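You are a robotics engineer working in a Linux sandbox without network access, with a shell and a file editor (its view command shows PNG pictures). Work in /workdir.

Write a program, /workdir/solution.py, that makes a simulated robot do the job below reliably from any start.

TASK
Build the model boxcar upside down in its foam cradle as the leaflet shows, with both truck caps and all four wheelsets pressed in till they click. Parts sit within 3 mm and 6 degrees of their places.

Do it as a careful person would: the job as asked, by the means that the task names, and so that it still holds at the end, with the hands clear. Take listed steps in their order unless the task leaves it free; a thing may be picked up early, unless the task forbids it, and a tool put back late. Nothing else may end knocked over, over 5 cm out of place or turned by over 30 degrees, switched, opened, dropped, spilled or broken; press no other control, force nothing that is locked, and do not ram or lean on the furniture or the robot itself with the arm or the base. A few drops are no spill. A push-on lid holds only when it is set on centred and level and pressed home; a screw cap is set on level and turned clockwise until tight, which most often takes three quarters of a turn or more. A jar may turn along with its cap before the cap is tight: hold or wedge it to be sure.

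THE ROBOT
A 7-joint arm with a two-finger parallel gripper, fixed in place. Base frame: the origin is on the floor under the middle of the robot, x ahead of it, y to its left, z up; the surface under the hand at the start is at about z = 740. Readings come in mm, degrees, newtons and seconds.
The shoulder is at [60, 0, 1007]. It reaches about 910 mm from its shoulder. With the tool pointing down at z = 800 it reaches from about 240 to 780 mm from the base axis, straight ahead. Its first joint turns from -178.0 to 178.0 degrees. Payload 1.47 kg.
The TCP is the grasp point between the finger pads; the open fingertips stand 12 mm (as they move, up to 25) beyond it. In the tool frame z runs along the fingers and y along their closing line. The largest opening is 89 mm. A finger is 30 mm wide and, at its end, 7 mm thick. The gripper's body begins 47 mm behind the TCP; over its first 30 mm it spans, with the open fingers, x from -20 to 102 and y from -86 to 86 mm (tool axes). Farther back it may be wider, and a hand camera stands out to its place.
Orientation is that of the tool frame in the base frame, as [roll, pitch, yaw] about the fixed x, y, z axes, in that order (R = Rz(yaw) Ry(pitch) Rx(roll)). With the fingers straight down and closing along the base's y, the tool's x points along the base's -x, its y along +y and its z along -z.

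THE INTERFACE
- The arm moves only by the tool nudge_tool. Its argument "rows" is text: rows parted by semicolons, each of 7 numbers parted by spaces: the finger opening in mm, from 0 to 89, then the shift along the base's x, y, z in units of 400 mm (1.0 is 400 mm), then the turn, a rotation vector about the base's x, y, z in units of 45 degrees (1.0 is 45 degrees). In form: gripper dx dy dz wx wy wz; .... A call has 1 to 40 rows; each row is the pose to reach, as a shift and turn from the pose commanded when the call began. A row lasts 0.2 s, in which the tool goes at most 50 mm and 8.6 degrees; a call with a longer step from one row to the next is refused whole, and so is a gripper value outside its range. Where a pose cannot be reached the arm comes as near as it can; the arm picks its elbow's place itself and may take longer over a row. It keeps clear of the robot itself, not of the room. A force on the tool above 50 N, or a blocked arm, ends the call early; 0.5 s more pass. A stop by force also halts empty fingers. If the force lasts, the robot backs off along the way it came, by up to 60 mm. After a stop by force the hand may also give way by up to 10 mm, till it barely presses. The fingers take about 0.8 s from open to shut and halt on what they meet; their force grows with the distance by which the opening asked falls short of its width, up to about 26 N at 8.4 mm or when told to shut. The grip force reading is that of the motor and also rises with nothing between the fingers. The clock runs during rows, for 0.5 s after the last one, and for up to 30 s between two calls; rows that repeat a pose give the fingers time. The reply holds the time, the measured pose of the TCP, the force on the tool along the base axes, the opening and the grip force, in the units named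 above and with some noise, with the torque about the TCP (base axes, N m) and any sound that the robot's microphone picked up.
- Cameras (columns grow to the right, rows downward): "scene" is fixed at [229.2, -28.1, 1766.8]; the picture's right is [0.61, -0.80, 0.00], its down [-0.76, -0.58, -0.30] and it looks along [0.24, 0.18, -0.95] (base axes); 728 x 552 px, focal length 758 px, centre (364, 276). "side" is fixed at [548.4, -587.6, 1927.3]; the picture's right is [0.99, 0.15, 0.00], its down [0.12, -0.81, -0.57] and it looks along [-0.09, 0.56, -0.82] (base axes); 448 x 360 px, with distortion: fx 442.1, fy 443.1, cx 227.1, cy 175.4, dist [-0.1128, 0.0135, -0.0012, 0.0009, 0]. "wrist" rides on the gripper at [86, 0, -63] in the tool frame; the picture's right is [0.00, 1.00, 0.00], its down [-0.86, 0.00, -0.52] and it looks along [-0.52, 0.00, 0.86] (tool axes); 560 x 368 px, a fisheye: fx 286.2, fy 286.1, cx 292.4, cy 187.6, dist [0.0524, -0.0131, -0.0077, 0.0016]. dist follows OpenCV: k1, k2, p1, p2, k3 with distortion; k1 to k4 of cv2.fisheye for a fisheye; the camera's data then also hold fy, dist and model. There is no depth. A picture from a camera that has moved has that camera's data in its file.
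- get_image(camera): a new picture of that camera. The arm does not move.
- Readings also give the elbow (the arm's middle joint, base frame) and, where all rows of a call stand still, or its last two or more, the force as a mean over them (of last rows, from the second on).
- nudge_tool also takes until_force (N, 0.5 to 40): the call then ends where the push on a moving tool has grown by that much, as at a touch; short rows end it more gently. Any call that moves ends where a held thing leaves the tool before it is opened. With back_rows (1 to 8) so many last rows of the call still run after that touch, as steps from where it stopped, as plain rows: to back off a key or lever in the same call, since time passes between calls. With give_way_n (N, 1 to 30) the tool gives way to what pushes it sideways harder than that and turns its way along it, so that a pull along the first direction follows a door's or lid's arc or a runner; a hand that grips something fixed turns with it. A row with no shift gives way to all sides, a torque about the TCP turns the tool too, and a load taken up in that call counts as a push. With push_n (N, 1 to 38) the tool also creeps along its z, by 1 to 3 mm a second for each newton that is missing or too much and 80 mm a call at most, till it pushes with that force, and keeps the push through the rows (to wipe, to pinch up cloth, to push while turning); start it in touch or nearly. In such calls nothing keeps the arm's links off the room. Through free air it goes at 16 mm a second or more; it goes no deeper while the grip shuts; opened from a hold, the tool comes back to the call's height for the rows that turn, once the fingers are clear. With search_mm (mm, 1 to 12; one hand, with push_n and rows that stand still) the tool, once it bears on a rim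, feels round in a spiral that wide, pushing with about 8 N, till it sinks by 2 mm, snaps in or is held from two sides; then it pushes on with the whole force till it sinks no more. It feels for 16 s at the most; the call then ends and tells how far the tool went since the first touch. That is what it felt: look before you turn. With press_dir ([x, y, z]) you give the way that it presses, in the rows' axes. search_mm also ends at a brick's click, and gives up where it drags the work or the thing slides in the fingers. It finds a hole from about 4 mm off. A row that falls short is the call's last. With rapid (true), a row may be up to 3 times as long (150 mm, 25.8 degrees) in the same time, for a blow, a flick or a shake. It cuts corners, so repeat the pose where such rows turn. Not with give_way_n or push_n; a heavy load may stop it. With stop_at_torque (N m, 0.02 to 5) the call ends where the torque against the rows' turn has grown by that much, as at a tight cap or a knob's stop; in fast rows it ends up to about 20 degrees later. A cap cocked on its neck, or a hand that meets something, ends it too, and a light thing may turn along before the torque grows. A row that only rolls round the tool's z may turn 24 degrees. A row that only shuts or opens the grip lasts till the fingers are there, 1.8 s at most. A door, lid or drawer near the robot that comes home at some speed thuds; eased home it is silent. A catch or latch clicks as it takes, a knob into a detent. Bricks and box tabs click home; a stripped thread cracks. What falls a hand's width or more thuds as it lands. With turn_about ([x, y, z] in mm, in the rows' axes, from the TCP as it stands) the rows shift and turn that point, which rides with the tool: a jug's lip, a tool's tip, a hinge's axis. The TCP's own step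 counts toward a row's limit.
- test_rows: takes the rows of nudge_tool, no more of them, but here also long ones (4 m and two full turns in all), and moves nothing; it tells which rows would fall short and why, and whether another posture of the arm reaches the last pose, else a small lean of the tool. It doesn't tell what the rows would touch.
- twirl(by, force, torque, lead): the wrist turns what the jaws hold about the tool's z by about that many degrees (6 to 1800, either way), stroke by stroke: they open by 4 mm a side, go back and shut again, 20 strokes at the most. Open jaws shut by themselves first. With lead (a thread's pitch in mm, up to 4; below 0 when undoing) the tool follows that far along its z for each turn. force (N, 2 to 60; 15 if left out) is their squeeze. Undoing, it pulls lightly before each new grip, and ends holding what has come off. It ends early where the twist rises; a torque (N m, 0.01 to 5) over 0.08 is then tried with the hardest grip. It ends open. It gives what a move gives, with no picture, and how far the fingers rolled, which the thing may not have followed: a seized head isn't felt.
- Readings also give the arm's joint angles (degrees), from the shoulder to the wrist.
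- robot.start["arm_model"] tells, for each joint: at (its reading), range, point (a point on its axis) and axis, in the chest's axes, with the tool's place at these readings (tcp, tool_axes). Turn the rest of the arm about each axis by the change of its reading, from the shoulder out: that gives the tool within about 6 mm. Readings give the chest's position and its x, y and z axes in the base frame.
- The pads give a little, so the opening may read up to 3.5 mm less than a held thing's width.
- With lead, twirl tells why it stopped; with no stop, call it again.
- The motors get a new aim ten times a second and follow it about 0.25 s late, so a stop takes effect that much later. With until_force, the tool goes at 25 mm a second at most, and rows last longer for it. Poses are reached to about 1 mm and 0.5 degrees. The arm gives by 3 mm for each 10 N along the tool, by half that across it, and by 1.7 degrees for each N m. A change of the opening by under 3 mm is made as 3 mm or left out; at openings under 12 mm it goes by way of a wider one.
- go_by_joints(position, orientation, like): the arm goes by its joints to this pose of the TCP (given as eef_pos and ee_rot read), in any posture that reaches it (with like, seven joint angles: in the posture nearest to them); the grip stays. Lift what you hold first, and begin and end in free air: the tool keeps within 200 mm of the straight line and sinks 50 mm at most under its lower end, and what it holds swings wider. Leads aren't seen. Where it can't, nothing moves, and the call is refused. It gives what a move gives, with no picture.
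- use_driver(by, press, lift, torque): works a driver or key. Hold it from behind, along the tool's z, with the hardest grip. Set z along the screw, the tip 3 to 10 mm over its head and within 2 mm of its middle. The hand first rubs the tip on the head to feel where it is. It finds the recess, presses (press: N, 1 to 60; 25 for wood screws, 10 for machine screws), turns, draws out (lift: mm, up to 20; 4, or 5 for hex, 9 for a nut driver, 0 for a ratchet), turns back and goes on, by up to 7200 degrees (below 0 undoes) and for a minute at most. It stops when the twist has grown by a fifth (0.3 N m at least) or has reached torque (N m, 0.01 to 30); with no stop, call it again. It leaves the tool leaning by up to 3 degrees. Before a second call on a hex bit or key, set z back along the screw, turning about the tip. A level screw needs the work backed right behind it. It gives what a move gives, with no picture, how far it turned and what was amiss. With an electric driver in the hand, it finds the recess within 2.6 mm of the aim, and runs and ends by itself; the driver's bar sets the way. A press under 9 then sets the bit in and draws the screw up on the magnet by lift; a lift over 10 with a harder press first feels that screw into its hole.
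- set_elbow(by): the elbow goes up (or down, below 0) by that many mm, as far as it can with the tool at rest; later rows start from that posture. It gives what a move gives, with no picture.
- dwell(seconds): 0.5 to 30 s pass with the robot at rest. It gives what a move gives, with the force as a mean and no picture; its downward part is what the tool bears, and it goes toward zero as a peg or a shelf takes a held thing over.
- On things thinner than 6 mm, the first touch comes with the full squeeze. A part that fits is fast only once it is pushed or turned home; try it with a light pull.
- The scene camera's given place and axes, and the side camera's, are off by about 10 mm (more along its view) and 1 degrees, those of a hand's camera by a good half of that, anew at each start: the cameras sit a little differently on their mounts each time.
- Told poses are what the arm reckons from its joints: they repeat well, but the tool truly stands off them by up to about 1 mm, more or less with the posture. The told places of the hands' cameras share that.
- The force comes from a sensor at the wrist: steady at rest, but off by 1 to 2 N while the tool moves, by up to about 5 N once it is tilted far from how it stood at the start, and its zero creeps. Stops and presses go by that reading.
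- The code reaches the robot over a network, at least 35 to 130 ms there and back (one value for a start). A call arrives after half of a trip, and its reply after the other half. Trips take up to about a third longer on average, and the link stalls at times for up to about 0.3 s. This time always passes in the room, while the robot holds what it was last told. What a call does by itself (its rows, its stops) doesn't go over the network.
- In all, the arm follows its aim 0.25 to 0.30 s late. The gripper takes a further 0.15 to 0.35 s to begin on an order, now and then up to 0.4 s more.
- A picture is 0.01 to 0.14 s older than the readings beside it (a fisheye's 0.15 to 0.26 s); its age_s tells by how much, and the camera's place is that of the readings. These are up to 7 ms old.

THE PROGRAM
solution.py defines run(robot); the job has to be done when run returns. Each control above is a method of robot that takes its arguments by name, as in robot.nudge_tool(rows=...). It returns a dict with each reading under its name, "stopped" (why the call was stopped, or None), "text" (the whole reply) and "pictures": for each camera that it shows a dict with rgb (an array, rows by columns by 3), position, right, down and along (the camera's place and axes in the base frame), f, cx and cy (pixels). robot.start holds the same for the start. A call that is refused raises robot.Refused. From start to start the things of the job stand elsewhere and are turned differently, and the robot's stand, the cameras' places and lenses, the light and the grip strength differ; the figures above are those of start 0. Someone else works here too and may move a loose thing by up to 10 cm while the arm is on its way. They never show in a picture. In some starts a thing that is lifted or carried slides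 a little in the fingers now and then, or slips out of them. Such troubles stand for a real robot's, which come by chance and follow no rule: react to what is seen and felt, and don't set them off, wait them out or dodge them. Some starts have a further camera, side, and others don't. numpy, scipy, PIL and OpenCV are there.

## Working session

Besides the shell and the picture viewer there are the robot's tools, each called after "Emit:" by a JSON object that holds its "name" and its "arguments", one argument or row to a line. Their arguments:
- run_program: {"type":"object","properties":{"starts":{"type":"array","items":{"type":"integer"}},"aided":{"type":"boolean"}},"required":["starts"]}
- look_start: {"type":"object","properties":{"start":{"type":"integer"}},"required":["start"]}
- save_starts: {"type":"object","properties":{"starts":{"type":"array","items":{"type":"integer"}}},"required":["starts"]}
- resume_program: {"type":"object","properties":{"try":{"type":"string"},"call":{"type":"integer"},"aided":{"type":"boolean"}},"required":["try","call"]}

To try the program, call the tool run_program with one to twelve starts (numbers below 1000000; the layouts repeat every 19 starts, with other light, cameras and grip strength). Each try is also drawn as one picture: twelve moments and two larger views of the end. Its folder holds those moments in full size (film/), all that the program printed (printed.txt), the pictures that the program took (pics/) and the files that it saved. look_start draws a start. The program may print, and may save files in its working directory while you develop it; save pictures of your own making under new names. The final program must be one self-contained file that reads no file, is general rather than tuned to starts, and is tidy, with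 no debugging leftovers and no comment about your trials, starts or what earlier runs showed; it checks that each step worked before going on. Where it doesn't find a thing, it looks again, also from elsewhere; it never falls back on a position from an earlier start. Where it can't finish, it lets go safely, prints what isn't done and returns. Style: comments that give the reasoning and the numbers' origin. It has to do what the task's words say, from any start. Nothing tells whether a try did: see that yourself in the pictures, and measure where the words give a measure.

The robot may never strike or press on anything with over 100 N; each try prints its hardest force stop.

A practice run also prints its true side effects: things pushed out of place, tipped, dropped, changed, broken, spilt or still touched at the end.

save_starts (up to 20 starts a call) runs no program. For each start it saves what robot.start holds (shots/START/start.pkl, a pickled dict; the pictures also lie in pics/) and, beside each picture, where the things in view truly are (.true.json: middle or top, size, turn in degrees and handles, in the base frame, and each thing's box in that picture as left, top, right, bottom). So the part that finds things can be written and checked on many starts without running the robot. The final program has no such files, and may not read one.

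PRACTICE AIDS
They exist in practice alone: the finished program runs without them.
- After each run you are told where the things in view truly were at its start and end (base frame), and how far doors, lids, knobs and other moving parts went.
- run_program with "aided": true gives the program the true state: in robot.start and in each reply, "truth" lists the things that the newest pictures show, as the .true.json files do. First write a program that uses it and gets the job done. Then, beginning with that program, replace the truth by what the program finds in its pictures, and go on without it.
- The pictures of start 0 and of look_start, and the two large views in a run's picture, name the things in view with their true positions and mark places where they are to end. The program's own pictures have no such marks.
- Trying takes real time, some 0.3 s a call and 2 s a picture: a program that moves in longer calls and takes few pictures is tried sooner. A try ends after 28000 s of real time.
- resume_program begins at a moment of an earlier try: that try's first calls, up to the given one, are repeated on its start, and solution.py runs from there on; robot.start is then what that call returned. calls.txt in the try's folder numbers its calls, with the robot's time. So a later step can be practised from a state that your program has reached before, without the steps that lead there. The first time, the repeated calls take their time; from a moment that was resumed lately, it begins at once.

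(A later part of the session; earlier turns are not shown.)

Emit:
{"name": "run_program", "arguments": {
  "starts": [376,377,379,381,383,385,387,390]
}}

```text
start 376: the program ran to its end; ended at 1025 s after 526 calls; force stops 0; side effects: none; picture: runs/053_start376/film.png
truly, at the start (base frame, mm): steel weight middle [570.0, 407.0, 744.0], turned 17.0 degrees; underframe middle [425.0, 79.0, 746.0], turned -77.0 degrees; knuckle coupler middle [378.0, 410.0, 745.0], turned -1.0 degrees; truck frame middle [651.0, -243.0, 748.0], turned -1.0 degrees; knuckle coupler middle [385.0, 333.0, 745.0], turned 139.0 degrees; truck frame middle [601.0, -155.0, 748.0], turned 155.0 degrees; truck cap middle [459.0, 444.0, 745.0], turned 33.0 degrees; wheelset middle [506.0, -227.0, 750.0], turned 88.0 degrees; wheelset middle [378.0, -111.0, 750.0], turned -163.0 degrees; truck cap middle [401.0, 267.0, 745.0], turned 133.0 degrees; wheelset middle [512.0, -137.0, 750.0], turned 66.0 degrees; wheelset middle [392.0, -241.0, 750.0], turned -147.0 degrees
truly, at the end (base frame, mm): steel weight middle [541.0, 90.0, 808.0], turned 90.0 degrees; underframe middle [540.0, 91.0, 810.0], turned 90.0 degrees; knuckle coupler middle [540.0, 189.0, 813.0], turned 90.0 degrees; truck frame middle [540.0, 170.0, 819.0], turned -90.0 degrees; knuckle coupler middle [540.0, -9.0, 813.0], turned -90.0 degrees; truck frame middle [541.0, 11.0, 819.0], turned 90.0 degrees; truck cap middle [459.0, 444.0, 745.0], turned 33.0 degrees; wheelset middle [506.0, -227.0, 750.0], turned 88.0 degrees; wheelset middle [378.0, -111.0, 750.0], turned -163.0 degrees; truck cap middle [401.0, 267.0, 745.0], turned 133.0 degrees; wheelset middle [512.0, -137.0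, 750.0], turned 66.0 degrees; wheelset middle [392.0, -241.0, 750.0], turned -147.0 degrees; boxcar leaflet middle [668.0, 120.0, 885.0], turned -90.0 degrees; boxcar body middle [540.0, 90.0, 785.0], turned -90.0 degrees; wheelset holder middle [430.0, -160.0, 743.0], turned -90.0 degrees
LOST steel weight 52
LOST underframe 174
LOST coupler 293
LOST truck frame 377
The boxcar is built.
cpu 262 calls 526 pics 101

start 377: the program ran to its end; ended at 705 s after 287 calls; force stops 0; side effects: none; picture: runs/053_start377/film.png
truly, at the start (base frame, mm): steel weight middle [388.0, 266.0, 744.0], turned -167.0 degrees; underframe middle [480.0, 103.0, 746.0], turned -39.0 degrees; knuckle coupler middle [323.0, 402.0, 745.0], turned 80.0 degrees; truck frame middle [728.0, 29.0, 748.0], turned -66.0 degrees; knuckle coupler middle [358.0, 520.0, 745.0], turned 86.0 degrees; truck frame middle [860.0, 71.0, 748.0], turned -90.0 degrees; truck cap middle [217.0, 336.0, 745.0], turned 172.0 degrees; wheelset middle [619.0, -77.0, 750.0], turned -135.0 degrees; wheelset middle [717.0, -200.0, 750.0], turned -20.0 degrees; truck cap middle [449.0, 220.0, 745.0], turned 151.0 degrees; wheelset middle [790.0, -90.0, 750.0], turned 139.0 degrees; wheelset middle [764.0, -156.0, 750.0], turned -97.0 degrees; wheelset holder middle [665.0, -56.0, 743.0], turned -45.0 degrees; boxcar body middle [566.0, 198.0, 785.0], turned -45.0 degrees
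truly, at the end (base frame, mm): steel weight middle [566.0, 198.0, 808.0], turned -45.0 degrees; underframe middle [601.0, 245.0, 759.0], turned -46.0 degrees; knuckle coupler middle [323.0, 402.0, 745.0], turned 80.0 degrees; truck frame middle [728.0, 29.0, 748.0], turned -66.0 degrees; knuckle coupler middle [358.0, 520.0, 745.0], turned 86.0 degrees; truck frame middle [860.0, 71.0, 748.0], turned -90.0 degrees; truck cap middle [217.0, 336.0, 745.0], turned 172.0 degrees; wheelset middle [619.0, -77.0, 750.0], turned -135.0 degrees; wheelset middle [717.0, -200.0, 750.0], turned -20.0 degrees; truck cap middle [449.0, 220.0, 745.0], turned 151.0 degrees; wheelset middle [790.0, -90.0, 750.0], turned 139.0 degrees; wheelset middle [764.0, -156.0, 750.0], turned -97.0 degrees; boxcar body middle [565.0, 198.0, 785.0], turned -45.0 degrees; boxcar leaflet middle [672.0, 279.0, 885.0], turned -47.0 degrees; wheelset holder middle [665.0, -56.0, 743.0], turned -45.0 degrees
LOST steel weight 52
LOST underframe 104
Stopped: no loose underframe was found.
Not done: underframe, coupler at the left end, coupler at the right end, truck frame at the left end, truck frame at the right end.
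cpu 363 calls 287 pics 79

start 379: the program ran to its end; ended at 1065 s after 499 calls; force stops 0; side effects: none; picture: runs/053_start379/film.png
truly, at the start (base frame, mm): steel weight middle [271.0, 543.0, 744.0], turned 51.0 degrees; underframe middle [353.0, 301.0, 746.0], turned 129.0 degrees; knuckle coupler middle [346.0, 461.0, 745.0], turned -19.0 degrees; truck frame middle [652.0, 144.0, 748.0], turned 113.0 degrees; knuckle coupler middle [330.0, 412.0, 745.0], turned -51.0 degrees; truck frame middle [806.0, 112.0, 748.0], turned 177.0 degrees; truck cap middle [269.0, 421.0, 745.0], turned 79.0 degrees; wheelset middle [719.0, 188.0, 750.0], turned -8.0 degrees; wheelset middle [540.0, 181.0, 751.0], turned 103.0 degrees; truck cap middle [395.0, 499.0, 745.0], turned 63.0 degrees; wheelset middle [596.0, 217.0, 750.0], turned 176.0 degrees; wheelset middle [473.0, 169.0, 750.0], turned -151.0 degrees; coach bolt middle [-6.0, 720.0, 1109.0], turned -18.0 degrees; hinge middle [183.0, 799.0, 1101.0], turned -37.0 degrees
truly, at the end (base frame, mm): steel weight middle [495.0, 338.0, 808.0], turned 135.0 degrees; underframe middle [495.0, 339.0, 810.0], turned 135.0 degrees; knuckle coupler middle [565.0, 269.0, 813.0], turned -45.0 degrees; truck frame middle [438.0, 395.0, 815.0], turned 135.0 degrees; knuckle coupler middle [557.0, 206.0, 747.0], turned 3.0 degrees; truck frame middle [552.0, 283.0, 819.0], turned 135.0 degrees; truck cap middle [269.0, 421.0, 745.0], turned 79.0 degrees; wheelset middle [719.0, 188.0, 750.0], turned -8.0 degrees; wheelset middle [544.0, 165.0, 751.0], turned -78.0 degrees; truck cap middle [395.0, 499.0, 745.0], turned 63.0 degrees; wheelset middle [646.0, 214.0, 751.0], turned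 176.0 degrees; wheelset middle [473.0, 169.0, 750.0], turned -151.0 degrees; boxcar leaflet middle [589.0, 438.0, 885.0], turned -45.0 degrees; boxcar body middle [495.0, 339.0, 785.0], turned -45.0 degrees; wheelset holder middle [594.0, 85.0, 743.0], turned -45.0 degrees
LOST steel weight 56
LOST underframe 103
LOST coupler 235
LOST truck frame 417
The boxcar is built.
cpu 353 calls 499 pics 99

start 381: the program ran to its end; ended at 979 s after 512 calls; force stops 0; side effects: none; picture: runs/053_start381/film.png
truly, at the start (base frame, mm): steel weight middle [318.0, 576.0, 744.0], turned -127.0 degrees; underframe middle [291.0, 287.0, 746.0], turned 162.0 degrees; knuckle coupler middle [69.0, 479.0, 745.0], turned 9.0 degrees; truck frame middle [567.0, 172.0, 748.0], turned 101.0 degrees; knuckle coupler middle [193.0, 568.0, 745.0], turned 155.0 degrees; truck frame middle [431.0, 74.0, 748.0], turned 124.0 degrees; truck cap middle [85.0, 424.0, 745.0], turned -176.0 degrees; wheelset middle [380.0, 136.0, 750.0], turned 16.0 degrees; wheelset middle [543.0, -9.0, 750.0], turned 58.0 degrees; truck cap middle [117.0, 626.0, 745.0], turned -66.0 degrees; wheelset middle [620.0, 54.0, 750.0], turned -150.0 degrees; wheelset middle [517.0, 222.0, 750.0], turned 131.0 degrees; coach bolt middle [-112.0, 756.0, 1109.0], turned -18.0 degrees; hinge middle [77.0, 835.0, 1101.0], turned -37.0 degrees
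truly, at the end (base frame, mm): steel weight middle [389.0, 375.0, 808.0], turned -45.0 degrees; underframe middle [389.0, 375.0, 810.0], turned 135.0 degrees; knuckle coupler middle [319.0, 445.0, 813.0], turned 135.0 degrees; truck frame middle [333.0, 431.0, 819.0], turned 135.0 degrees; knuckle coupler middle [459.0, 305.0, 813.0], turned -45.0 degrees; truck frame middle [445.0, 319.0, 819.0], turned 135.0 degrees; wheelset middle [380.0, 136.0, 750.0], turned 16.0 degrees; wheelset middle [543.0, -9.0, 750.0], turned 58.0 degrees; truck cap middle [117.0, 626.0, 745.0], turned -66.0 degrees; wheelset middle [620.0, 54.0, 750.0], turned -150.0 degrees; wheelset middle [517.0, 222.0, 750.0], turned 131.0 degrees; boxcar body middle [389.0, 375.0, 785.0], turned -45.0 degrees; boxcar leaflet middle [542.0, 414.0, 885.0], turned -45.0 degrees; wheelset holder middle [488.0, 120.0, 743.0], turned -45.0 degrees
LOST steel weight 68
LOST underframe 182
LOST coupler 298
LOST coupler 354
LOST truck frame 432
The boxcar is built.
cpu 255 calls 512 pics 98

start 383: the program ran to its end; ended at 948 s after 383 calls; force stops 0; side effects: none; picture: runs/053_start383/film.png
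truly, at the start (base frame, mm): steel weight middle [416.0, 544.0, 744.0], turned -109.0 degrees; underframe middle [422.0, 193.0, 746.0], turned 138.0 degrees; knuckle coupler middle [317.0, 438.0, 745.0], turned 170.0 degrees; truck frame middle [557.0, 177.0, 748.0], turned 132.0 degrees; knuckle coupler middle [434.0, 295.0, 745.0], turned 97.0 degrees; truck frame middle [739.0, 75.0, 748.0], turned -105.0 degrees; truck cap middle [194.0, 471.0, 745.0], turned 114.0 degrees; wheelset middle [655.0, -80.0, 750.0], turned 140.0 degrees; wheelset middle [786.0, 197.0, 750.0], turned -39.0 degrees; truck cap middle [392.0, 455.0, 745.0], turned -31.0 degrees; wheelset middle [745.0, -36.0, 750.0], turned 68.0 degrees; wheelset middle [880.0, 111.0, 750.0], turned 32.0 degrees; coach bolt middle [29.0, 685.0, 1109.0], turned -18.0 degrees; hinge middle [218.0, 764.0, 1101.0], turned -37.0 degrees
truly, at the end (base frame, mm): steel weight middle [531.0, 304.0, 808.0], turned -45.0 degrees; underframe middle [574.0, 343.0, 758.0], turned 135.0 degrees; knuckle coupler middle [317.0, 438.0, 745.0], turned 170.0 degrees; truck frame middle [557.0, 177.0, 748.0], turned 132.0 degrees; knuckle coupler middle [434.0, 295.0, 745.0], turned 97.0 degrees; truck frame middle [739.0, 75.0, 748.0], turned -105.0 degrees; truck cap middle [194.0, 471.0, 745.0], turned 114.0 degrees; wheelset middle [655.0, -80.0, 750.0], turned 140.0 degrees; wheelset middle [786.0, 197.0, 750.0], turned -39.0 degrees; truck cap middle [392.0, 455.0, 745.0], turned -31.0 degrees; wheelset middle [745.0, -36.0, 750.0], turned 68.0 degrees; wheelset middle [880.0, 111.0, 750.0], turned 32.0 degrees; boxcar body middle [530.0, 304.0, 785.0], turned -45.0 degrees; boxcar leaflet middle [627.0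, 396.0, 885.0], turned -45.0 degrees; wheelset holder middle [629.0, 50.0, 743.0], turned -45.0 degrees; medium stone pier middle [831.0, -25.0, 782.0], turned -45.0 degrees
LOST steel weight 103
LOST underframe 196
Stopped: no loose underframe was found.
Not done: underframe, coupler at the left end, coupler at the right end, truck frame at the left end, truck frame at the right end.
cpu 425 calls 383 pics 89

start 385: the program ran to its end; ended at 1194 s after 577 calls; force stops 0; side effects: none; picture: runs/053_start385/film.png
truly, at the start (base frame, mm): steel weight middle [597.0, 409.0, 744.0], turned -87.0 degrees; underframe middle [372.0, 210.0, 746.0], turned 78.0 degrees; knuckle coupler middle [425.0, 54.0, 745.0], turned 131.0 degrees; truck frame middle [635.0, -291.0, 748.0], turned 101.0 degrees; knuckle coupler middle [457.0, 135.0, 745.0], turned -121.0 degrees; truck frame middle [534.0, -162.0, 748.0], turned 113.0 degrees; truck cap middle [419.0, 368.0, 745.0], turned -22.0 degrees; wheelset middle [421.0, -154.0, 752.0], turned -102.0 degrees; wheelset middle [368.0, -64.0, 750.0], turned 39.0 degrees; truck cap middle [405.0, 430.0, 745.0], turned 174.0 degrees; wheelset middle [519.0, -283.0, 750.0], turned 98.0 degrees; wheelset middle [668.0, -201.0, 750.0], turned 44.0 degrees; boxcar body middle [540.0, 90.0, 785.0], turned -90.0 degrees; boxcar leaflet middle [664.0, 62.0, 885.0], turned -89.0 degrees; wheelset holder middle [438.0, -157.0, 743.0], turned -89.0 degrees
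truly, at the end (base frame, mm): steel weight middle [540.0, 91.0, 808.0], turned -90.0 degrees; underframe middle [540.0, 90.0, 810.0], turned 90.0 degrees; knuckle coupler middle [540.0, 189.0, 813.0], turned 90.0 degrees; truck frame middle [540.0, 11.0, 819.0], turned 90.0 degrees; knuckle coupler middle [541.0, -8.0, 813.0], turned -89.0 degrees; truck frame middle [540.0, 171.0, 819.0], turned 90.0 degrees; truck cap middle [419.0, 368.0, 745.0], turned -22.0 degrees; wheelset middle [421.0, -154.0, 752.0], turned -102.0 degrees; wheelset middle [368.0, -64.0, 750.0], turned 39.0 degrees; truck cap middle [405.0, 430.0, 745.0], turned 174.0 degrees; wheelset middle [519.0, -283.0, 750.0], turned 98.0 degrees; wheelset middle [668.0, -201.0, 750.0], turned 44.0 degrees; boxcar leaflet middle [664.0, 62.0, 885.0], turned -89.0 degrees; boxcar body middle [540.0, 91.0, 785.0], turned -90.0 degrees; wheelset holder middle [438.0, -157.0, 743.0], turned -89.0 degrees
LOST steel weight 52
LOST underframe 146
LOST coupler 199
LOST coupler 301
LOST truck frame 486
The boxcar is built.
cpu 342 calls 577 pics 105

start 387: the program ran to its end; ended at 1432 s after 649 calls; force stops 0; side effects: none; picture: runs/053_start387/film.png
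truly, at the start (base frame, mm): steel weight middle [320.0, 397.0, 744.0], turned 142.0 degrees; underframe middle [438.0, 110.0, 746.0], turned 138.0 degrees; knuckle coupler middle [318.0, 226.0, 745.0], turned 26.0 degrees; truck frame middle [643.0, 10.0, 748.0], turned 59.0 degrees; knuckle coupler middle [282.0, 310.0, 745.0], turned -57.0 degrees; truck frame middle [867.0, 38.0, 748.0], turned 157.0 degrees; truck cap middle [231.0, 198.0, 745.0], turned -161.0 degrees; wheelset middle [431.0, 10.0, 750.0], turned 96.0 degrees; wheelset middle [726.0, -44.0, 750.0], turned -101.0 degrees; truck cap middle [393.0, 324.0, 745.0], turned -1.0 degrees; wheelset middle [763.0, -4.0, 750.0], turned 31.0 degrees; wheelset middle [585.0, -150.0, 750.0], turned -136.0 degrees; boxcar leaflet middle [611.0, 263.0, 885.0], turned -44.0 degrees; boxcar body middle [530.0, 163.0, 785.0], turned -45.0 degrees; wheelset holder middle [629.0, -92.0, 743.0], turned -45.0 degrees
truly, at the end (base frame, mm): steel weight middle [531.0, 163.0, 808.0], turned 135.0 degrees; underframe middle [531.0, 163.0, 810.0], turned 135.0 degrees; knuckle coupler middle [461.0, 233.0, 813.0], turned 135.0 degrees; truck frame middle [474.0, 219.0, 819.0], turned 135.0 degrees; knuckle coupler middle [600.0, 93.0, 813.0], turned -45.0 degrees; truck frame middle [587.0, 107.0, 819.0], turned 135.0 degrees; truck cap middle [231.0, 198.0, 745.0], turned -161.0 degrees; wheelset middle [431.0, 10.0, 750.0], turned 96.0 degrees; wheelset middle [726.0, -44.0, 750.0], turned -101.0 degrees; truck cap middle [307.0, 299.0, 745.0], turned 14.0 degrees; wheelset middle [763.0, -4.0, 750.0], turned 31.0 degrees; wheelset middle [585.0, -150.0, 750.0], turned -136.0 degrees; boxcar leaflet middle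 [611.0, 263.0, 885.0], turned -44.0 degrees; boxcar body middle [530.0, 163.0, 785.0], turned -45.0 degrees; wheelset holder middle [629.0, -92.0, 743.0], turned -45.0 degrees
LOST steel weight 53
LOST underframe 152
LOST coupler 246
LOST truck frame 368
The boxcar is built.
cpu 491 calls 649 pics 136

start 390: the program ran to its end; ended at 1383 s after 653 calls; force stops 0; side effects: none; picture: runs/053_start390/film.png
truly, at the start (base frame, mm): steel weight middle [317.0, 541.0, 744.0], turned -171.0 degrees; underframe middle [476.0, 372.0, 746.0], turned -45.0 degrees; knuckle coupler middle [453.0, 552.0, 745.0], turned 127.0 degrees; truck frame middle [658.0, 62.0, 748.0], turned 33.0 degrees; knuckle coupler middle [380.0, 360.0, 745.0], turned -46.0 degrees; truck frame middle [772.0, -23.0, 748.0], turned -164.0 degrees; truck cap middle [367.0, 467.0, 745.0], turned 110.0 degrees; wheelset middle [868.0, 158.0, 750.0], turned 114.0 degrees; wheelset middle [752.0, 249.0, 750.0], turned -85.0 degrees; truck cap middle [438.0, 335.0, 745.0], turned -36.0 degrees; wheelset middle [757.0, 163.0, 750.0], turned 175.0 degrees; wheelset middle [599.0, 230.0, 750.0], turned -160.0 degrees; hinge middle [289.0, 835.0, 1101.0], turned -37.0 degrees
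truly, at the end (base frame, mm): steel weight middle [600.0, 375.0, 808.0], turned 135.0 degrees; underframe middle [600.0, 375.0, 810.0], turned -45.0 degrees; knuckle coupler middle [670.0, 306.0, 813.0], turned -45.0 degrees; truck frame middle [544.0, 431.0, 820.0], turned 135.0 degrees; knuckle coupler middle [531.0, 445.0, 816.0], turned 133.0 degrees; truck frame middle [657.0, 319.0, 819.0], turned 135.0 degrees; truck cap middle [290.0, 471.0, 745.0], turned 98.0 degrees; wheelset middle [868.0, 158.0, 750.0], turned 114.0 degrees; wheelset middle [752.0, 246.0, 751.0], turned -84.0 degrees; truck cap middle [438.0, 335.0, 745.0], turned -36.0 degrees; wheelset middle [757.0, 163.0, 750.0], turned 175.0 degrees; wheelset middle [516.0, 190.0, 751.0], turned 25.0 degrees; boxcar leaflet middle [701.0, 475.0, 885.0], turned -45.0 degrees; boxcar body middle [601.0, 375.0, 785.0], turned -45.0 degrees; wheelset holder middle [700.0, 120.0, 743.0], turned -45.0 degrees
LOST steel weight 48
LOST steel weight 67
LOST underframe 203
LOST underframe 234
LOST coupler 368
LOST coupler 425
LOST truck frame 505
The boxcar is built.
cpu 411 calls 653 pics 121
```

```bash
cd /workdir && python strip.py solution.py && wc -l solution.py && diff solution.py v/final_new.py && echo same; ls src; wc -l src/*.py
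```

```text
2536 lines; leftovers []
long []
unused local _obstacles in suits
unused local _tool in suits
2536 solution.py
same
a_geom.py
b_shape.py
c_parts.py
d_fit.py
e_room.py
f_arm.py
g_pilot.py
h_find.py
i_grasp.py
i_stray.py
j_survey.py
k_build.py
l_main.py
x1.py
x2.py
x3.py
xbase.py
y0.py
y1.py
y10.py
y11.py
y12.py
y13.py
y14.py
y15.py
y2.py
y3.py
y4.py
y5.py
y6.py
y7.py
y8.py
y9.py
y_state.py
z_log.py
   106 src/a_geom.py
   152 src/b_shape.py
   142 src/c_parts.py
   241 src/d_fit.py
   124 src/e_room.py
   121 src/f_arm.py
   234 src/g_pilot.py
   290 src/h_find.py
   249 src/i_grasp.py
   222 src/i_stray.py
   109 src/j_survey.py
   554 src/k_build.py
    29 src/l_main.py
    28 src/x1.py
    38 src/x2.py
    41 src/x3.py
    31 src/xbase.py
     1 src/y0.py
    28 src/y1.py
    13 src/y10.py
    46 src/y11.py
     8 src/y12.py
     1 src/y13.py
    15 src/y14.py
    13 src/y15.py
    26 src/y2.py
    45 src/y3.py
    20 src/y4.py
    13 src/y5.py
     9 src/y6.py
    56 src/y7.py
    30 src/y8.py
    14 src/y9.py
    10 src/y_state.py
    28 src/z_log.py
  3087 total
```

```bash
cd /workdir && cat src/k_build.py
```

```text
# ---------------------------------------------------------------- picking up and setting down

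TOUCH = 2.0  # N; open fingers fold from about 3 N on their tips


class Picker:
    """Gets a part of the wanted kind into the hand, square and upright."""

    def __init__(self, pilot):
        self.pilot, self.arm, self.bench = pilot, pilot.arm, pilot.bench
        self.grasp, self.opening = None, None
        self.last_seen = self.bench.frame[:3, 3]
        self.missing = False  # whether a part has left the hand and is yet to be found
        self.in_vain = 0      # how many searches have found nothing
        self.upset = set()    # the kinds of which a part may have been turned over
        self.puzzling = set()  # the kinds of which a part did not stand up to a close look

    def next_part(self, kind, goal):
        """The loose part of this kind that is to be taken next, and its grasps, for a hand bound for that goal."""
        def precedence(option):
            """One that lies askew may be in the way. Else it is the one that is surest and easiest."""
            thing, grasps = option
            return not thing.askew, (grasps[0][0] if grasps else 250) + 2000 * max(0, 0.5 - thing.score)

        for _ in range(5):
            if self.missing or not self.bench.loose(kind):
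                self.in_vain += not search(self.pilot, kind, self.last_seen, kind in self.upset)
                self.missing = False
                if not self.bench.loose(kind) or self.in_vain > 2:
                    break
            thing, grasps = min(((thing, ranked_grasps(thing, self.bench, Posture(goal).wind))
                                 for thing in self.bench.loose(kind)), key=precedence)
            self.last_seen = thing.middle()
            # From above, a part that is upside down looks much like one that isn't.
            if thing.sure or thing.sure is None and (kind not in self.upset or len(kind.rolls) > 1):
                return thing, grasps
            self.bench.forget(thing)
            self.missing = not examine(self.pilot, kind, thing.middle(), thing.T) and thing.askew
        raise Trouble(f"no loose {kind.name} was found")

    def take(self, thing, grasps):
        """One step towards holding the part. Tells whether it is now held so that it can be fitted."""
        if not self.hover(thing, grasps):
            self.drag(thing)
        elif self.confirm(thing) and self.close_on(thing):
            if self.grasp.fits:
                return True
            self.set_down()
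        return False

    def hover(self, thing, grasps):
        for _, self.grasp, self.opening in grasps:
            hover = self.grasp.tool(thing.T) @ flat(z=-HOVER)
            # Wide open, the fingers hide less.
            wide = not thing.askew and self.pilot.gap(Posture(hover), 89, self.bench.blocks()) > 10
            if self.pilot.travel(hover, 89 if wide else self.opening):
                return True
        return False

    def confirm(self, thing):
        """Has a close look at an upright part. Tells whether it still lies where it was last seen."""
        if thing.askew:
            dbg('approach', thing.kind.name, self.grasp)
            return True
        view, before = self.arm.look(), thing.T
        notice(view, self.bench)
        T, agreement = settle(view, thing.kind, thing.T, self.bench.level)
        dbg('approach', thing.kind.name, self.grasp, 'moved', untwist(inv(before) @ T), 'agree', round(agreement, 2), thing in self.bench.things)
        if agreement < 0.55 or thing not in self.bench.things:
            self.bench.forget(thing)
            if thing.kind in self.puzzling and not thing.sure:
                self.doubt(thing)
                self.bench.things.append(thing)
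            self.puzzling.add(thing.kind)
            return False
        # Of the headings that look alike, it keeps the one that the hand has been turned for.
        turn = yaw_of(T) - yaw_of(before)
        least_turn = wrap(turn, thing.kind.period) if thing.kind.period else 0
        thing.T = T @ flat(yaw=least_turn - turn)
        return norm((T - before)[:3, 3]) < 8 and abs(least_turn) < 12

    def drag(self, thing):
        """Pulls a part that the jaws can't get round a little towards open ground."""
        arm, pilot = self.arm, self.pilot
        if not thing.askew and any(map(pilot.travel, itertools.islice(pilot.viewpoints(thing.middle(), 170), 4))):
            arm.jaws(89)
            if not self.confirm(thing):
                return
        for tool, shift in itertools.islice(drags(thing, self.bench), 6):
            if pilot.travel(shifted(tool, 12 * UP), 0):
                if arm.feel(-18 * UP, TOUCH):
                    # By the give of arm and pads, 2 mm further down it bears with about 4 N.
                    arm.go(shifted(arm.aim, -2 * UP))
                    arm.go(shifted(arm.aim, shift), 5, rest=0, until_force=15)
                dbg('drag', thing.kind.name, shift, arm.stopped, (arm.tool - tool)[:3, 3])
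                self.moved(thing, shifted(thing.T, (arm.tool - tool)[:3, 3] * [0.7, 0.7, 0]))
                self.bench.balks.append(tool)  # if the part stays there, it will come to be held in another way
                arm.rise(30, 8)
                return
        dbg('no way', thing.kind.name)
        self.bench.forget(thing)  # it may have been seen wrongly, so it is looked for afresh

    def close_on(self, thing):
        """Goes down round the part, shuts the jaws and lifts. Tells whether the part came along."""
        arm, grasp = self.arm, self.grasp
        if room_for(grasp.tool(thing.T), self.opening, self.bench.blocks(without=[thing])) < -0.5:
            return False
        # The tips must not be lower than planned at any opening on the way to the grip.
        longest = max(tip_length(width) for width in np.linspace(grasp.width, self.opening, 5))
        goal = grasp.tool(thing.T) @ flat(z=tip_length(grasp.width) - longest)
        way = goal[:3, 2]
        arm.jaws(self.opening)
        if not arm.go(goal @ flat(z=-26), 10):
            return False
        # For a thin part the table is felt for, as the arm may be a millimetre off in height.
        touched = arm.feel(way * (30 if grasp.thin else 26), TOUCH, 1.5)
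        short, gone = (goal - arm.tool)[:3, 3] @ way, False
        dbg('down', touched, round(short, 2))
        if short < 2.5:
            if touched:
                arm.go(arm.aim @ flat(z=tip_length(self.opening) - longest - 0.7))
            arm.jaws(0)
            dbg('shut', arm.width, grasp.width)
            if grasp.width - 3.5 < arm.width < grasp.span + 2.5:
                self.pilot.held, self.pilot.in_hand = thing, grasp.in_hand
                arm.rise(30, 8)
                return self.holds()
            gone = arm.width < 1.5 and not thing.askew  # someone may have moved it since the last look
            arm.jaws(self.opening)
        arm.go(goal @ flat(z=-HOVER), 10)
        self.bench.balks.append(goal)
        self.doubt(thing)
        if gone:
            self.lose(thing, thing.middle())
        return False

    def doubt(self, thing):
        """The part was not as it seemed, and is to be examined before it is taken again."""
        self.upset.add(thing.kind)
        thing.sure = False

    def moved(self, thing, T):
        """Notes where a part has been put. One that was askew may have tipped any way."""
        thing.T = T
        self.last_seen = thing.middle()
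        if thing.askew:
            self.doubt(thing)

    def holds(self):
        """Whether the part is still between the fingers. If it isn't, it has to be looked for."""
        pilot = self.pilot
        if pilot.held and self.arm.width < max(1.5, self.grasp.width - 4):
            dbg('LOST', pilot.held.kind.name, apply(inv(self.bench.frame), self.arm.tool[:3, 3]))
            print('LOST', pilot.held.kind.name, len(self.arm.robot.log))
            self.lose(pilot.held, self.arm.tool[:3, 3])
            pilot.held = None
        return pilot.held is not None

    def lose(self, thing, place):
        self.doubt(thing)
        self.bench.forget(thing)
        self.last_seen, self.missing = place, True

    def spots(self):
        """Free spots well within reach for the held part, the nearest first: (tool, the part as it will lie)."""
        bench, grasp, thing = self.bench, self.grasp, self.pilot.held
        obstacles, aim = bench.blocks(without=[thing]), self.arm.aim
        points = bench.cells[::2, ::2].reshape(-1, 3)
        points = points[bench.over_table(points, 60) & (abs(norm((points - SHOULDER)[:, :2]) - 500) < 150)]
        points = points[np.argsort(norm(points - aim[:3, 3]))]
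        for spare, (release, lying) in itertools.product((30, 15), grasp.releases()):
            upright = lean_of(thing.kind.righted(lying)) < 10
            heading = swing_and_heading(aim)[1] - swing_and_heading(release)[1]
            # A part that will have to be turned further gets another heading each time.
            turns = sorted(range(-180, 180, 30), key=abs) if upright else RANDOM.permutation(range(0, 360, 30))
            tried = []
            for point, turn in itertools.product(points, turns):
                if len(tried) == 3:
                    break
                if any(norm(point - other) < 60 for other in tried):
                    continue
                place = flat(*point, heading + turn)
                tool, there = place @ release, Thing(thing.kind, place @ lying)
                # Turning a part over takes room for the leaning hand.
                if (clearance(there.blocks(), obstacles[1:], 99) > spare * (1 if upright else 2)
                        and abs(Posture(tool).wind) < 140 and room_for(tool, grasp.span + 12, obstacles) > 1):
                    there.T, there.askew = thing.kind.righted(there.T), not upright
                    grasps = [] if there.askew else ranked_grasps(there, bench, dearest=12, without=[thing])
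                    if there.askew or any(cost < 12 for cost, _, _ in grasps):
                        tried.append(point)
                        yield tool, there

    def set_down(self):
        """Puts the held part on the table, where there is room for a square and upright grasp."""
        arm, pilot, thing = self.arm, self.pilot, self.pilot.held
        for tool, there in itertools.islice(self.spots(), 18):
            if pilot.travel(shifted(tool, 10 * UP)):
                arm.feel(-(10 if thing.askew else 16) * UP, TOUCH)
                dbg('set down', apply(inv(self.bench.frame), tool[:3, 3]), 'lean', round(180 - lean_of(tool)), '->', round(lean_of(there.T)), bool(arm.stopped), round((arm.tool - tool)[2, 3], 1), arm.width)
                if not self.holds():
                    return
                self.let_go()
                return self.moved(thing, there.T)
            if not self.holds():
                return
        # There is no way to any such spot, so it goes down right here, to be taken some other way.
        arm.feel((self.bench.level - arm.tool[2, 3]) * UP, TOUCH, 3)
        dbg('put back', thing.kind.name)
        self.bench.balks.append(arm.tool)
        self.let_go()
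        self.lose(thing, arm.tool[:3, 3])

    def let_go(self):
        self.pilot.held = None
        self.arm.jaws(self.grasp.span + 12)
        self.arm.go(self.arm.aim @ flat(z=-HOVER), 10)


# ---------------------------------------------------------------- building

class Seat:
    """A part's place: on the body, or in the truck of another seat.

    The lead is how far over its place the part first meets the post, the pins or the slots.
    The side is the end of the body over which the hand's camera stands while the part goes in.
    """

    def __init__(self, kind, local, lead, side, truck=None):
        self.kind, self.local, self.lead, self.side, self.truck = kind, local, lead, side, truck
        self.thing, self.clicked, self.refused = None, False, False

    def pose(self, bench):
        return (self.truck.thing.T if self.truck else bench.body) @ self.local

    def settle(self, seen, bench):
        """Notes how the part was seen to sit. Its hole leaves it half a millimetre of play at most."""
        off = (inv(self.pose(bench)) @ seen)[:3, 3]
        turn = wrap(yaw_of(seen) - yaw_of(self.pose(bench)), self.kind.period or 360)
        self.thing.T = self.pose(bench) @ flat(*off[:2] * 0.5 / max(0.5, norm(off[:2])), 0, turn)

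    def takes(self, T, bench):
        """Whether a part at T lies in this seat. Heights are seen only to about 2 mm; a truck may have swivelled."""
        off = (T - self.pose(bench))[:3, 3]
        turn = 0 if self.kind in (CAP, TRUCK) else wrap(yaw_of(T) - yaw_of(self.pose(bench)), self.kind.period)
        return norm(off * [1, 1, 0.7]) < 2.5 and lean_of(T) < 4 and abs(turn) < 6

    def fill(self, bench):
        self.thing = Thing(self.kind, self.pose(bench), fitted=True)
        bench.things.append(self.thing)

    def swivel(self, bench):
        return wrap(yaw_of(self.thing.T) - yaw_of(bench.body), 180)

    def __str__(self):
        end = "" if self.kind.count == 1 else " at the " + ("left" if self.side < 0 else "right") + " end"
        return self.kind.name + end


def leaflet_steps():
    """The seats in the leaflet's order."""
    def on_posts(kind, z):
        return [Seat(kind, flat(side * POST, 0, z, 90 - 90 * side), POST_HEIGHT - z, side) for side in SIDES]

    trucks = on_posts(TRUCK, PLATE + RING)
    return [Seat(WEIGHT, flat(), 6, -1), Seat(UNDERFRAME, flat(), POST_HEIGHT, -1),
            *on_posts(COUPLER, PLATE), *trucks, *on_posts(CAP, PLATE + RING + BOLSTER),
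            *(Seat(WHEELSET, flat(end * SLOT, 0, AXLE), 6.5, truck.side, truck) for truck in trucks for end in SIDES)]


# How far a part may rest over its place when it is let go. A cap goes its last 1.2 mm only as it
# clicks. With a wheelset, the fingertips meet the side frames 1.7 mm before the pins are down.
SHORTFALL = {CAP: 1.2, WHEELSET: 1.7}


class Builder:
    def __init__(self, pilot):
        self.pilot, self.arm, self.bench = pilot, pilot.arm, pilot.bench
        self.picker, self.seats = Picker(pilot), leaflet_steps()
        self.cocked = False  # whether the body was last seen out of its place in the cradle

    def build(self):
        for seat in self.seats:
            self.fit_part(seat)
            snap(self.pilot)
        for seat in self.seats:
            if seat.kind is TRUCK:
                self.square(seat, 2)

    def fit_part(self, seat):
        """Works on one seat till its part is seen in it, and has clicked if it is one that does."""
        picker, bench, jostled = self.picker, self.bench, True
        for _ in range(25):
            thing, grasps = picker.next_part(seat.kind, self.over(seat.pose(bench), seat.side, 25))
            # Any work on a truck may swivel it, and a wheelset in the hand hides too much of it.
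            if seat.truck and jostled and not thing.askew:
                self.square(seat.truck, 4)
                jostled = False
            if seat.takes(thing.T, bench) and not seat.refused:
                dbg('adopt', seat)
                bench.forget(thing)  # it has fallen right into its place
                seat.fill(bench)
                seat.settle(thing.T, bench)
                self.arm.heard.clear()
            elif picker.take(thing, grasps):
                seat.refused, jostled = False, True
                self.put_in(seat)
                self.bed_down()
                if seat.thing and not self.check(seat) and seat.kind not in SHORTFALL:
                    self.give_up(seat)
            # A part that has to click is felt for even where the picture leaves it in doubt.
            if seat.thing and (seat.kind not in SHORTFALL or any(self.click_home(seat) for _ in range(2))):
                return
            if seat.thing:
                seat.refused = True
                self.give_up(seat)
        raise Trouble(f"the {seat} would not go home")

    def give_up(self, seat):
        """The part is not home after all. It has to be found and taken again."""
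        dbg('give up', seat)
        self.picker.lose(seat.thing, seat.thing.middle())
        thing, seat.thing = seat.thing, None
        self.bed_down()
        self.picker.missing = not examine(self.pilot, seat.kind, thing.middle(), thing.T)

    def unfinished(self):
        return [str(seat) for seat in self.seats if not seat.thing or (seat.kind in SHORTFALL and not seat.clicked)]

    # ---- measuring

    def fit_scene(self, view, side, extra, without=None):
        """Fits the model so far and any further sightings to a picture, each thing hiding the others.

        Tells whether the truck at this end was seen clearly.
        """
        bench, holding = self.bench, any(sighting.held for sighting in extra)
        view.slack = Guess(np.eye(4), [0.7, 0.7, 0.15, 0.05, 0.05, 0.15])
        body = Sighting(view, BODY, Guess(bench.body, [1e-3] * 6))
        parts = {seat: Sighting(view, seat.kind.shape, Guess(seat.thing.T, [0.3, 0.3, 0.05, 0.05, 0.05, 0.3]))
                 for seat in self.seats if seat.thing and seat.kind is not WEIGHT and seat is not without}
        everything = [body, *parts.values(), *extra]
        for sighting in everything:
            sighting.screens = [other for other in everything if other is not sighting]
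        firm = [body] + [parts[seat] for seat in parts if seat.kind in (UNDERFRAME, COUPLER)]
        register(firm)
        # A truck swivels freely on its post, and takes its wheelsets along.
        if without and without.kind is TRUCK:
            extra[0].swivel(90)
        trucks = [seat for seat in parts if seat.kind is TRUCK and seat.side == side]
        for truck in trucks:
            T = flat(*truck.pose(bench)[:3, 3], yaw_of(truck.thing.T))
            parts[truck].guess = Guess(T, [0.1, 0.1, 0.05, 0.05, 0.05, 3])
            parts[truck].swivel(20 if holding else 90)
            for seat in parts:
                if seat.truck is truck:
                    parts[seat].guess = Guess(parts[truck].guess.T @ seat.local, [0.5, 0.5, 0.5, 1, 0.05, 2])
        others = [sighting for sighting in everything if sighting not in firm]
        if others:
            fit(others, [sighting.guess for sighting in others], (4, 3))
        fit(everything, [view.slack] + [sighting.guess for sighting in everything], (2, 1.5, 1.5))
        # In its place the body agrees by 0.6 and more, unless an underframe in the hand hides it.
        self.cocked = body.agreement() < 0.45 and not (holding and extra[0].shape is UNDERFRAME.shape)
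        for truck in trucks:
            if parts[truck].agreement() > (0.62 if holding else 0.5):
                self.swivelled(truck, parts[truck].guess.T)
        NOTE.setdefault('fits', []).append((len(self.arm.robot.log), view.slack.T, [(s.guess.T, t.kind.name) for t, s in parts.items()], extra[0].guess.T if extra else None, extra and [k.name for k in KINDS if k.shape is extra[0].shape][0], extra and extra[0].held))
        self.dev = 'slack %s body %.2f truck %s' % (untwist(view.slack.T)[[0, 1, 2, 5]], body.agreement(), [(round(wrap(yaw_of(t.thing.T) - yaw_of(bench.body), 180), 1), round(parts[t].agreement(), 2)) for t in trucks])
        return any(parts[truck].agreement() > 0.6 for truck in trucks)

    def measure(self, seat, otherwise):
        """Fits the held part and the model in one picture. Returns the tool's pose as the model sees it.

        There is none if the coupler has swung in the jaws, or the truck or the body has to be set right first.
        """
        view, planned = self.arm.look(), self.picker.grasp.in_hand
        held = fit_in_hand(view, seat.kind, planned, otherwise)
        self.fit_scene(view, seat.side, [held])
        dbg('measure', self.dev, 'hand', untwist(inv(self.picker.grasp.in_hand) @ held.guess.T), round(held.agreement(), 2))
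        swung = seat.kind is COUPLER and (lean_of(inv(planned) @ held.guess.T) > 10 or held.agreement() < 0.55)
        if swung or self.cocked or seat.truck and abs(seat.truck.swivel(self.bench)) > 15:
            dbg('no fitting', swung, self.cocked)
            return None
        self.pilot.in_hand = held.guess.T
        return view.tool @ view.slack.T

    # ---- putting a part in

    def tool_at(self, seat):
        """The tool's pose that has the held part in its seat, with the camera beyond the body's end."""
        T, in_hand = seat.pose(self.bench), self.pilot.in_hand
        heading = yaw_of(self.bench.body) + 90 - 90 * seat.side
        if seat.kind is CAP:
            return flat(*T[:3, 3], heading - yaw_of(inv(in_hand))) @ inv(in_hand)
        tools = [T @ flat(yaw=yaw) @ inv(in_hand) for yaw in range(0, 360, seat.kind.period)]
        return min(tools, key=lambda tool: abs(wrap(yaw_of(tool) - heading)))

    def line_up(self, seat, otherwise):
        """Brings the part to 3 mm over where it may first touch. Returns the way from there into the seat."""
        arm, lags = self.arm, []
        for attempt in range(4):
            arm.follow([arm.aim] * 2)
            seen = self.measure(seat, otherwise) if self.picker.holds() else None
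            if seen is None:
                return None
            # In the arm's own reckoning; it settles a few tenths of a millimetre off its aim.
            home = arm.tool @ inv(seen) @ self.tool_at(seat)
            lags.append(untwist(inv(arm.aim) @ arm.tool))
            goal = shifted(home, (seat.lead + 3) * UP) @ twist(-np.mean(lags, axis=0))
            off = untwist(inv(arm.tool) @ home)
            dbg('off', off)
            reach = max(seat.kind.high[0], 20)
            if attempt and np.hypot(off[0], abs(off[1]) + reach * np.radians(abs(off[5]))) < 0.6:
                break
            # Steps of under half a millimetre are not followed, so each correction comes from above.
            arm.follow(stride(arm.aim, shifted(goal, 3 * UP), 30) + [shifted(goal, k * UP) for k in (3, 1.5, 0)])
        return home

    def put_in(self, seat):
        """Carries the held part to its seat and lowers it in. One that won't go in is put back on the table."""
        arm, pilot, picker = self.arm, self.pilot, self.picker
        arm.heard.clear()
        # It comes in high, as the part may have slid down in the jaws by all of the grip's depth.
        # A coupler's ring may also have swung down, and would then push against the side of the post.
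        arrived = pilot.travel(shifted(self.tool_at(seat), (seat.lead + (40 if seat.kind is COUPLER else 15)) * UP))
        for attempt in range(4 if arrived else 0):
            home = self.line_up(seat, attempt % 2 == 1)
            if home is None:
                break
            # A coupler that lands on the post would soon swing in the jaws. A cap is let go just short of
            # its catch: one that meets it with a jolt latches there, too high, and leaves the truck loose.
            force, beyond = {COUPLER: (TOUCH, 3), CAP: (TOUCH, -2.2)}.get(seat.kind, (4, 3))
            arm.feel(((home - arm.tool)[2, 3] - beyond) * UP, force, 0.7 if seat.kind is CAP else 1.0)
            short = (arm.tool - home)[2, 3] - SHORTFALL.get(seat.kind, 0)
            dbg('sunk', seat, round(short, 2))
            # Once it is well on the post, a part finds the rest of its way by itself.
            allowed = max(2.2, seat.lead / 2 - 1)
            # Feeling round for the hole would push a cap off the post's side, and swing the others in the jaws.
            if short > allowed and attempt and seat.kind in (WEIGHT, UNDERFRAME, TRUCK) and picker.holds():
                arm.push(8, search_mm=2.5)
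                short = (arm.tool - home)[2, 3] - SHORTFALL.get(seat.kind, 0)
                dbg('search', round(short, 2))
                arm.aim = arm.tool
            if not picker.holds():
                return
            if short < allowed:
                self.bench.forget(pilot.held)
                pilot.held = None
                seat.fill(self.bench)
                arm.jaws(picker.grasp.width + 8)
                arm.rise(25, 6)
                return
            arm.go(shifted(arm.aim, ((home - arm.tool)[2, 3] + seat.lead + 6) * UP), 4)
        if picker.holds():
            picker.doubt(pilot.held)
            picker.set_down()

    def over(self, T, side, height):
        """The upright tool over this place of the model, with the camera beyond that end."""
        heading = yaw_of(self.bench.body) + 90 - 90 * side
        return pose(T[:3, 3] + height * UP, downward(heading + wrap(yaw_of(T) - heading, 180)))

    def check(self, seat):
        """Looks whether the part that has just been let go lies in its seat."""
        T, kind = seat.pose(self.bench), seat.kind
        where = self.over(T @ flat(40), -seat.side, 65) if kind is COUPLER else self.over(T, seat.side, 65)
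        if not self.pilot.travel(where, 70):
            return False
        part = Sighting(self.arm.look(), kind.shape, Guess(T, [0.5, 0.5, 1.5, 1, 0.1 if kind is WHEELSET else 1, 3]))
        self.fit_scene(part.view, seat.side, [part], without=seat)
        dbg('check', seat, self.dev, untwist(inv(seat.pose(self.bench)) @ part.guess.T), round(part.agreement(), 2))
        seen = part.agreement() > 0.5 and seat.takes(part.guess.T, self.bench) and not self.cocked
        seat.settle(part.guess.T if seen else seat.pose(self.bench), self.bench)
        return seen

    # ---- pressing

    def bed_down(self):
        """A push from the side can leave the body cocked in its cradle. A press on its middle rights it."""
        if self.cocked and self.pilot.travel(self.over(self.bench.body, 1, 25 + tip_length(0)), 0):
            if self.arm.feel(-28 * UP, TOUCH):
                self.arm.push(8)
            dbg('bed down', apply(inv(self.bench.body), self.arm.tool[:3, 3]))
            self.arm.ease_off(32)
            self.cocked = False

    def click_home(self, seat):
        """Presses with the shut fingers, which are rigid, harder step by step and no more than to the click."""
        arm, T = self.arm, seat.pose(self.bench)
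        if seat.kind is CAP:
            T, top = flat(*T[:3, 3], yaw_of(self.bench.body)), CAP.high[2]
        else:
            # The 30 mm fingertips lie across the axle, moved out from the cap by 7 mm to clear it.
            T, top = T @ flat(7 * np.sign(seat.local[0, 3])), 2.25
        home = self.over(T, seat.side, top + tip_length(0))
        # The fingers meet a cap slowly and lightly, lest a jolt latch it too high.
        step, lightest = (0.5, 5) if seat.kind is CAP else (1, 8)
        if not (self.pilot.travel(shifted(home, 14 * UP), 0) and arm.feel(-18 * UP, TOUCH, step)):
            return False
        short = (arm.tool - home)[2, 3]
        # A cap clicks at 8 to 11 N and a wheelset at 14 to 16 N. One that stands as low as it does when
        # it is home (0.3 and -2.1 mm, by touch) has clicked unheard, and is only made sure of.
        seat.clicked = abs(short - (0.3 if seat.kind is CAP else -2.1)) < 0.6
        for force in np.arange(lightest, 18 if seat.clicked else 28, 1.5) if abs(short) < 3.5 else ():
            arm.push(force)
            if {"snap", "click"} & set(arm.heard):
                seat.clicked = True
                break
        dbg('press', seat, round(short, 1), force if abs(short) < 3.5 else None, arm.heard, round((arm.tool - home)[2, 3], 1))
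        arm.ease_off(32)
        if "pop" in arm.heard and seat.truck:
            # From about 20 N on an axle, the truck levers its cap off.
            cap = next(other for other in self.seats if other.kind is CAP and other.side == seat.side)
            cap.clicked = False
            arm.heard.clear()
            if not self.click_home(cap):
                raise Trouble(f"the {cap} came off")
        return seat.clicked

    def square(self, seat, tolerance):
        """Makes sure that a truck is in line with the body, if need be with the jaws on its side frames."""
        arm, bench, felt = self.arm, self.bench, False
        for _ in range(4):
            if not self.pilot.travel(self.over(seat.pose(bench), seat.side, 65), 70):
                break
            seen = self.fit_scene(arm.look(), seat.side, [])
            dbg('final', self.dev)
            if abs(seat.swivel(bench)) < tolerance and (seen or felt):
                return
            # The pads do the last 12 degrees as they close, and the wrist the rest.
            goal = self.over(seat.pose(bench), seat.side, 7 + tip_length(48))
            turn = seat.swivel(bench) - np.clip(seat.swivel(bench), -12, 12)
            start = pose(goal[:3, 3], spin("z", turn) @ goal[:3, :3])
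            if self.pilot.travel(shifted(start, 22 * UP)):
                arm.feel(-22 * UP, TOUCH, 2)
                if (arm.tool - goal)[2, 3] < 4:
                    arm.jaws(44)
                    arm.go(pose(arm.aim[:3, 3], goal[:3, :3]), rest=2)
                    dbg('square', turn, arm.width)
                    felt = arm.width < 49  # the truck is 48 mm wide when it lies flat between the pads
                    if felt:
                        self.swivelled(seat, seat.pose(bench))
                    arm.jaws(70)
                arm.rise(30, 8)
        if abs(seat.swivel(bench)) > 5:
            raise Trouble(f"the {seat} stands askew")

    def swivelled(self, truck, T):
        """Notes how a truck stands. It takes its wheelsets along."""
        truck.settle(T, self.bench)
        for seat in self.seats:
            if seat.truck is truck and seat.thing:
                seat.thing.T = seat.pose(self.bench)
```

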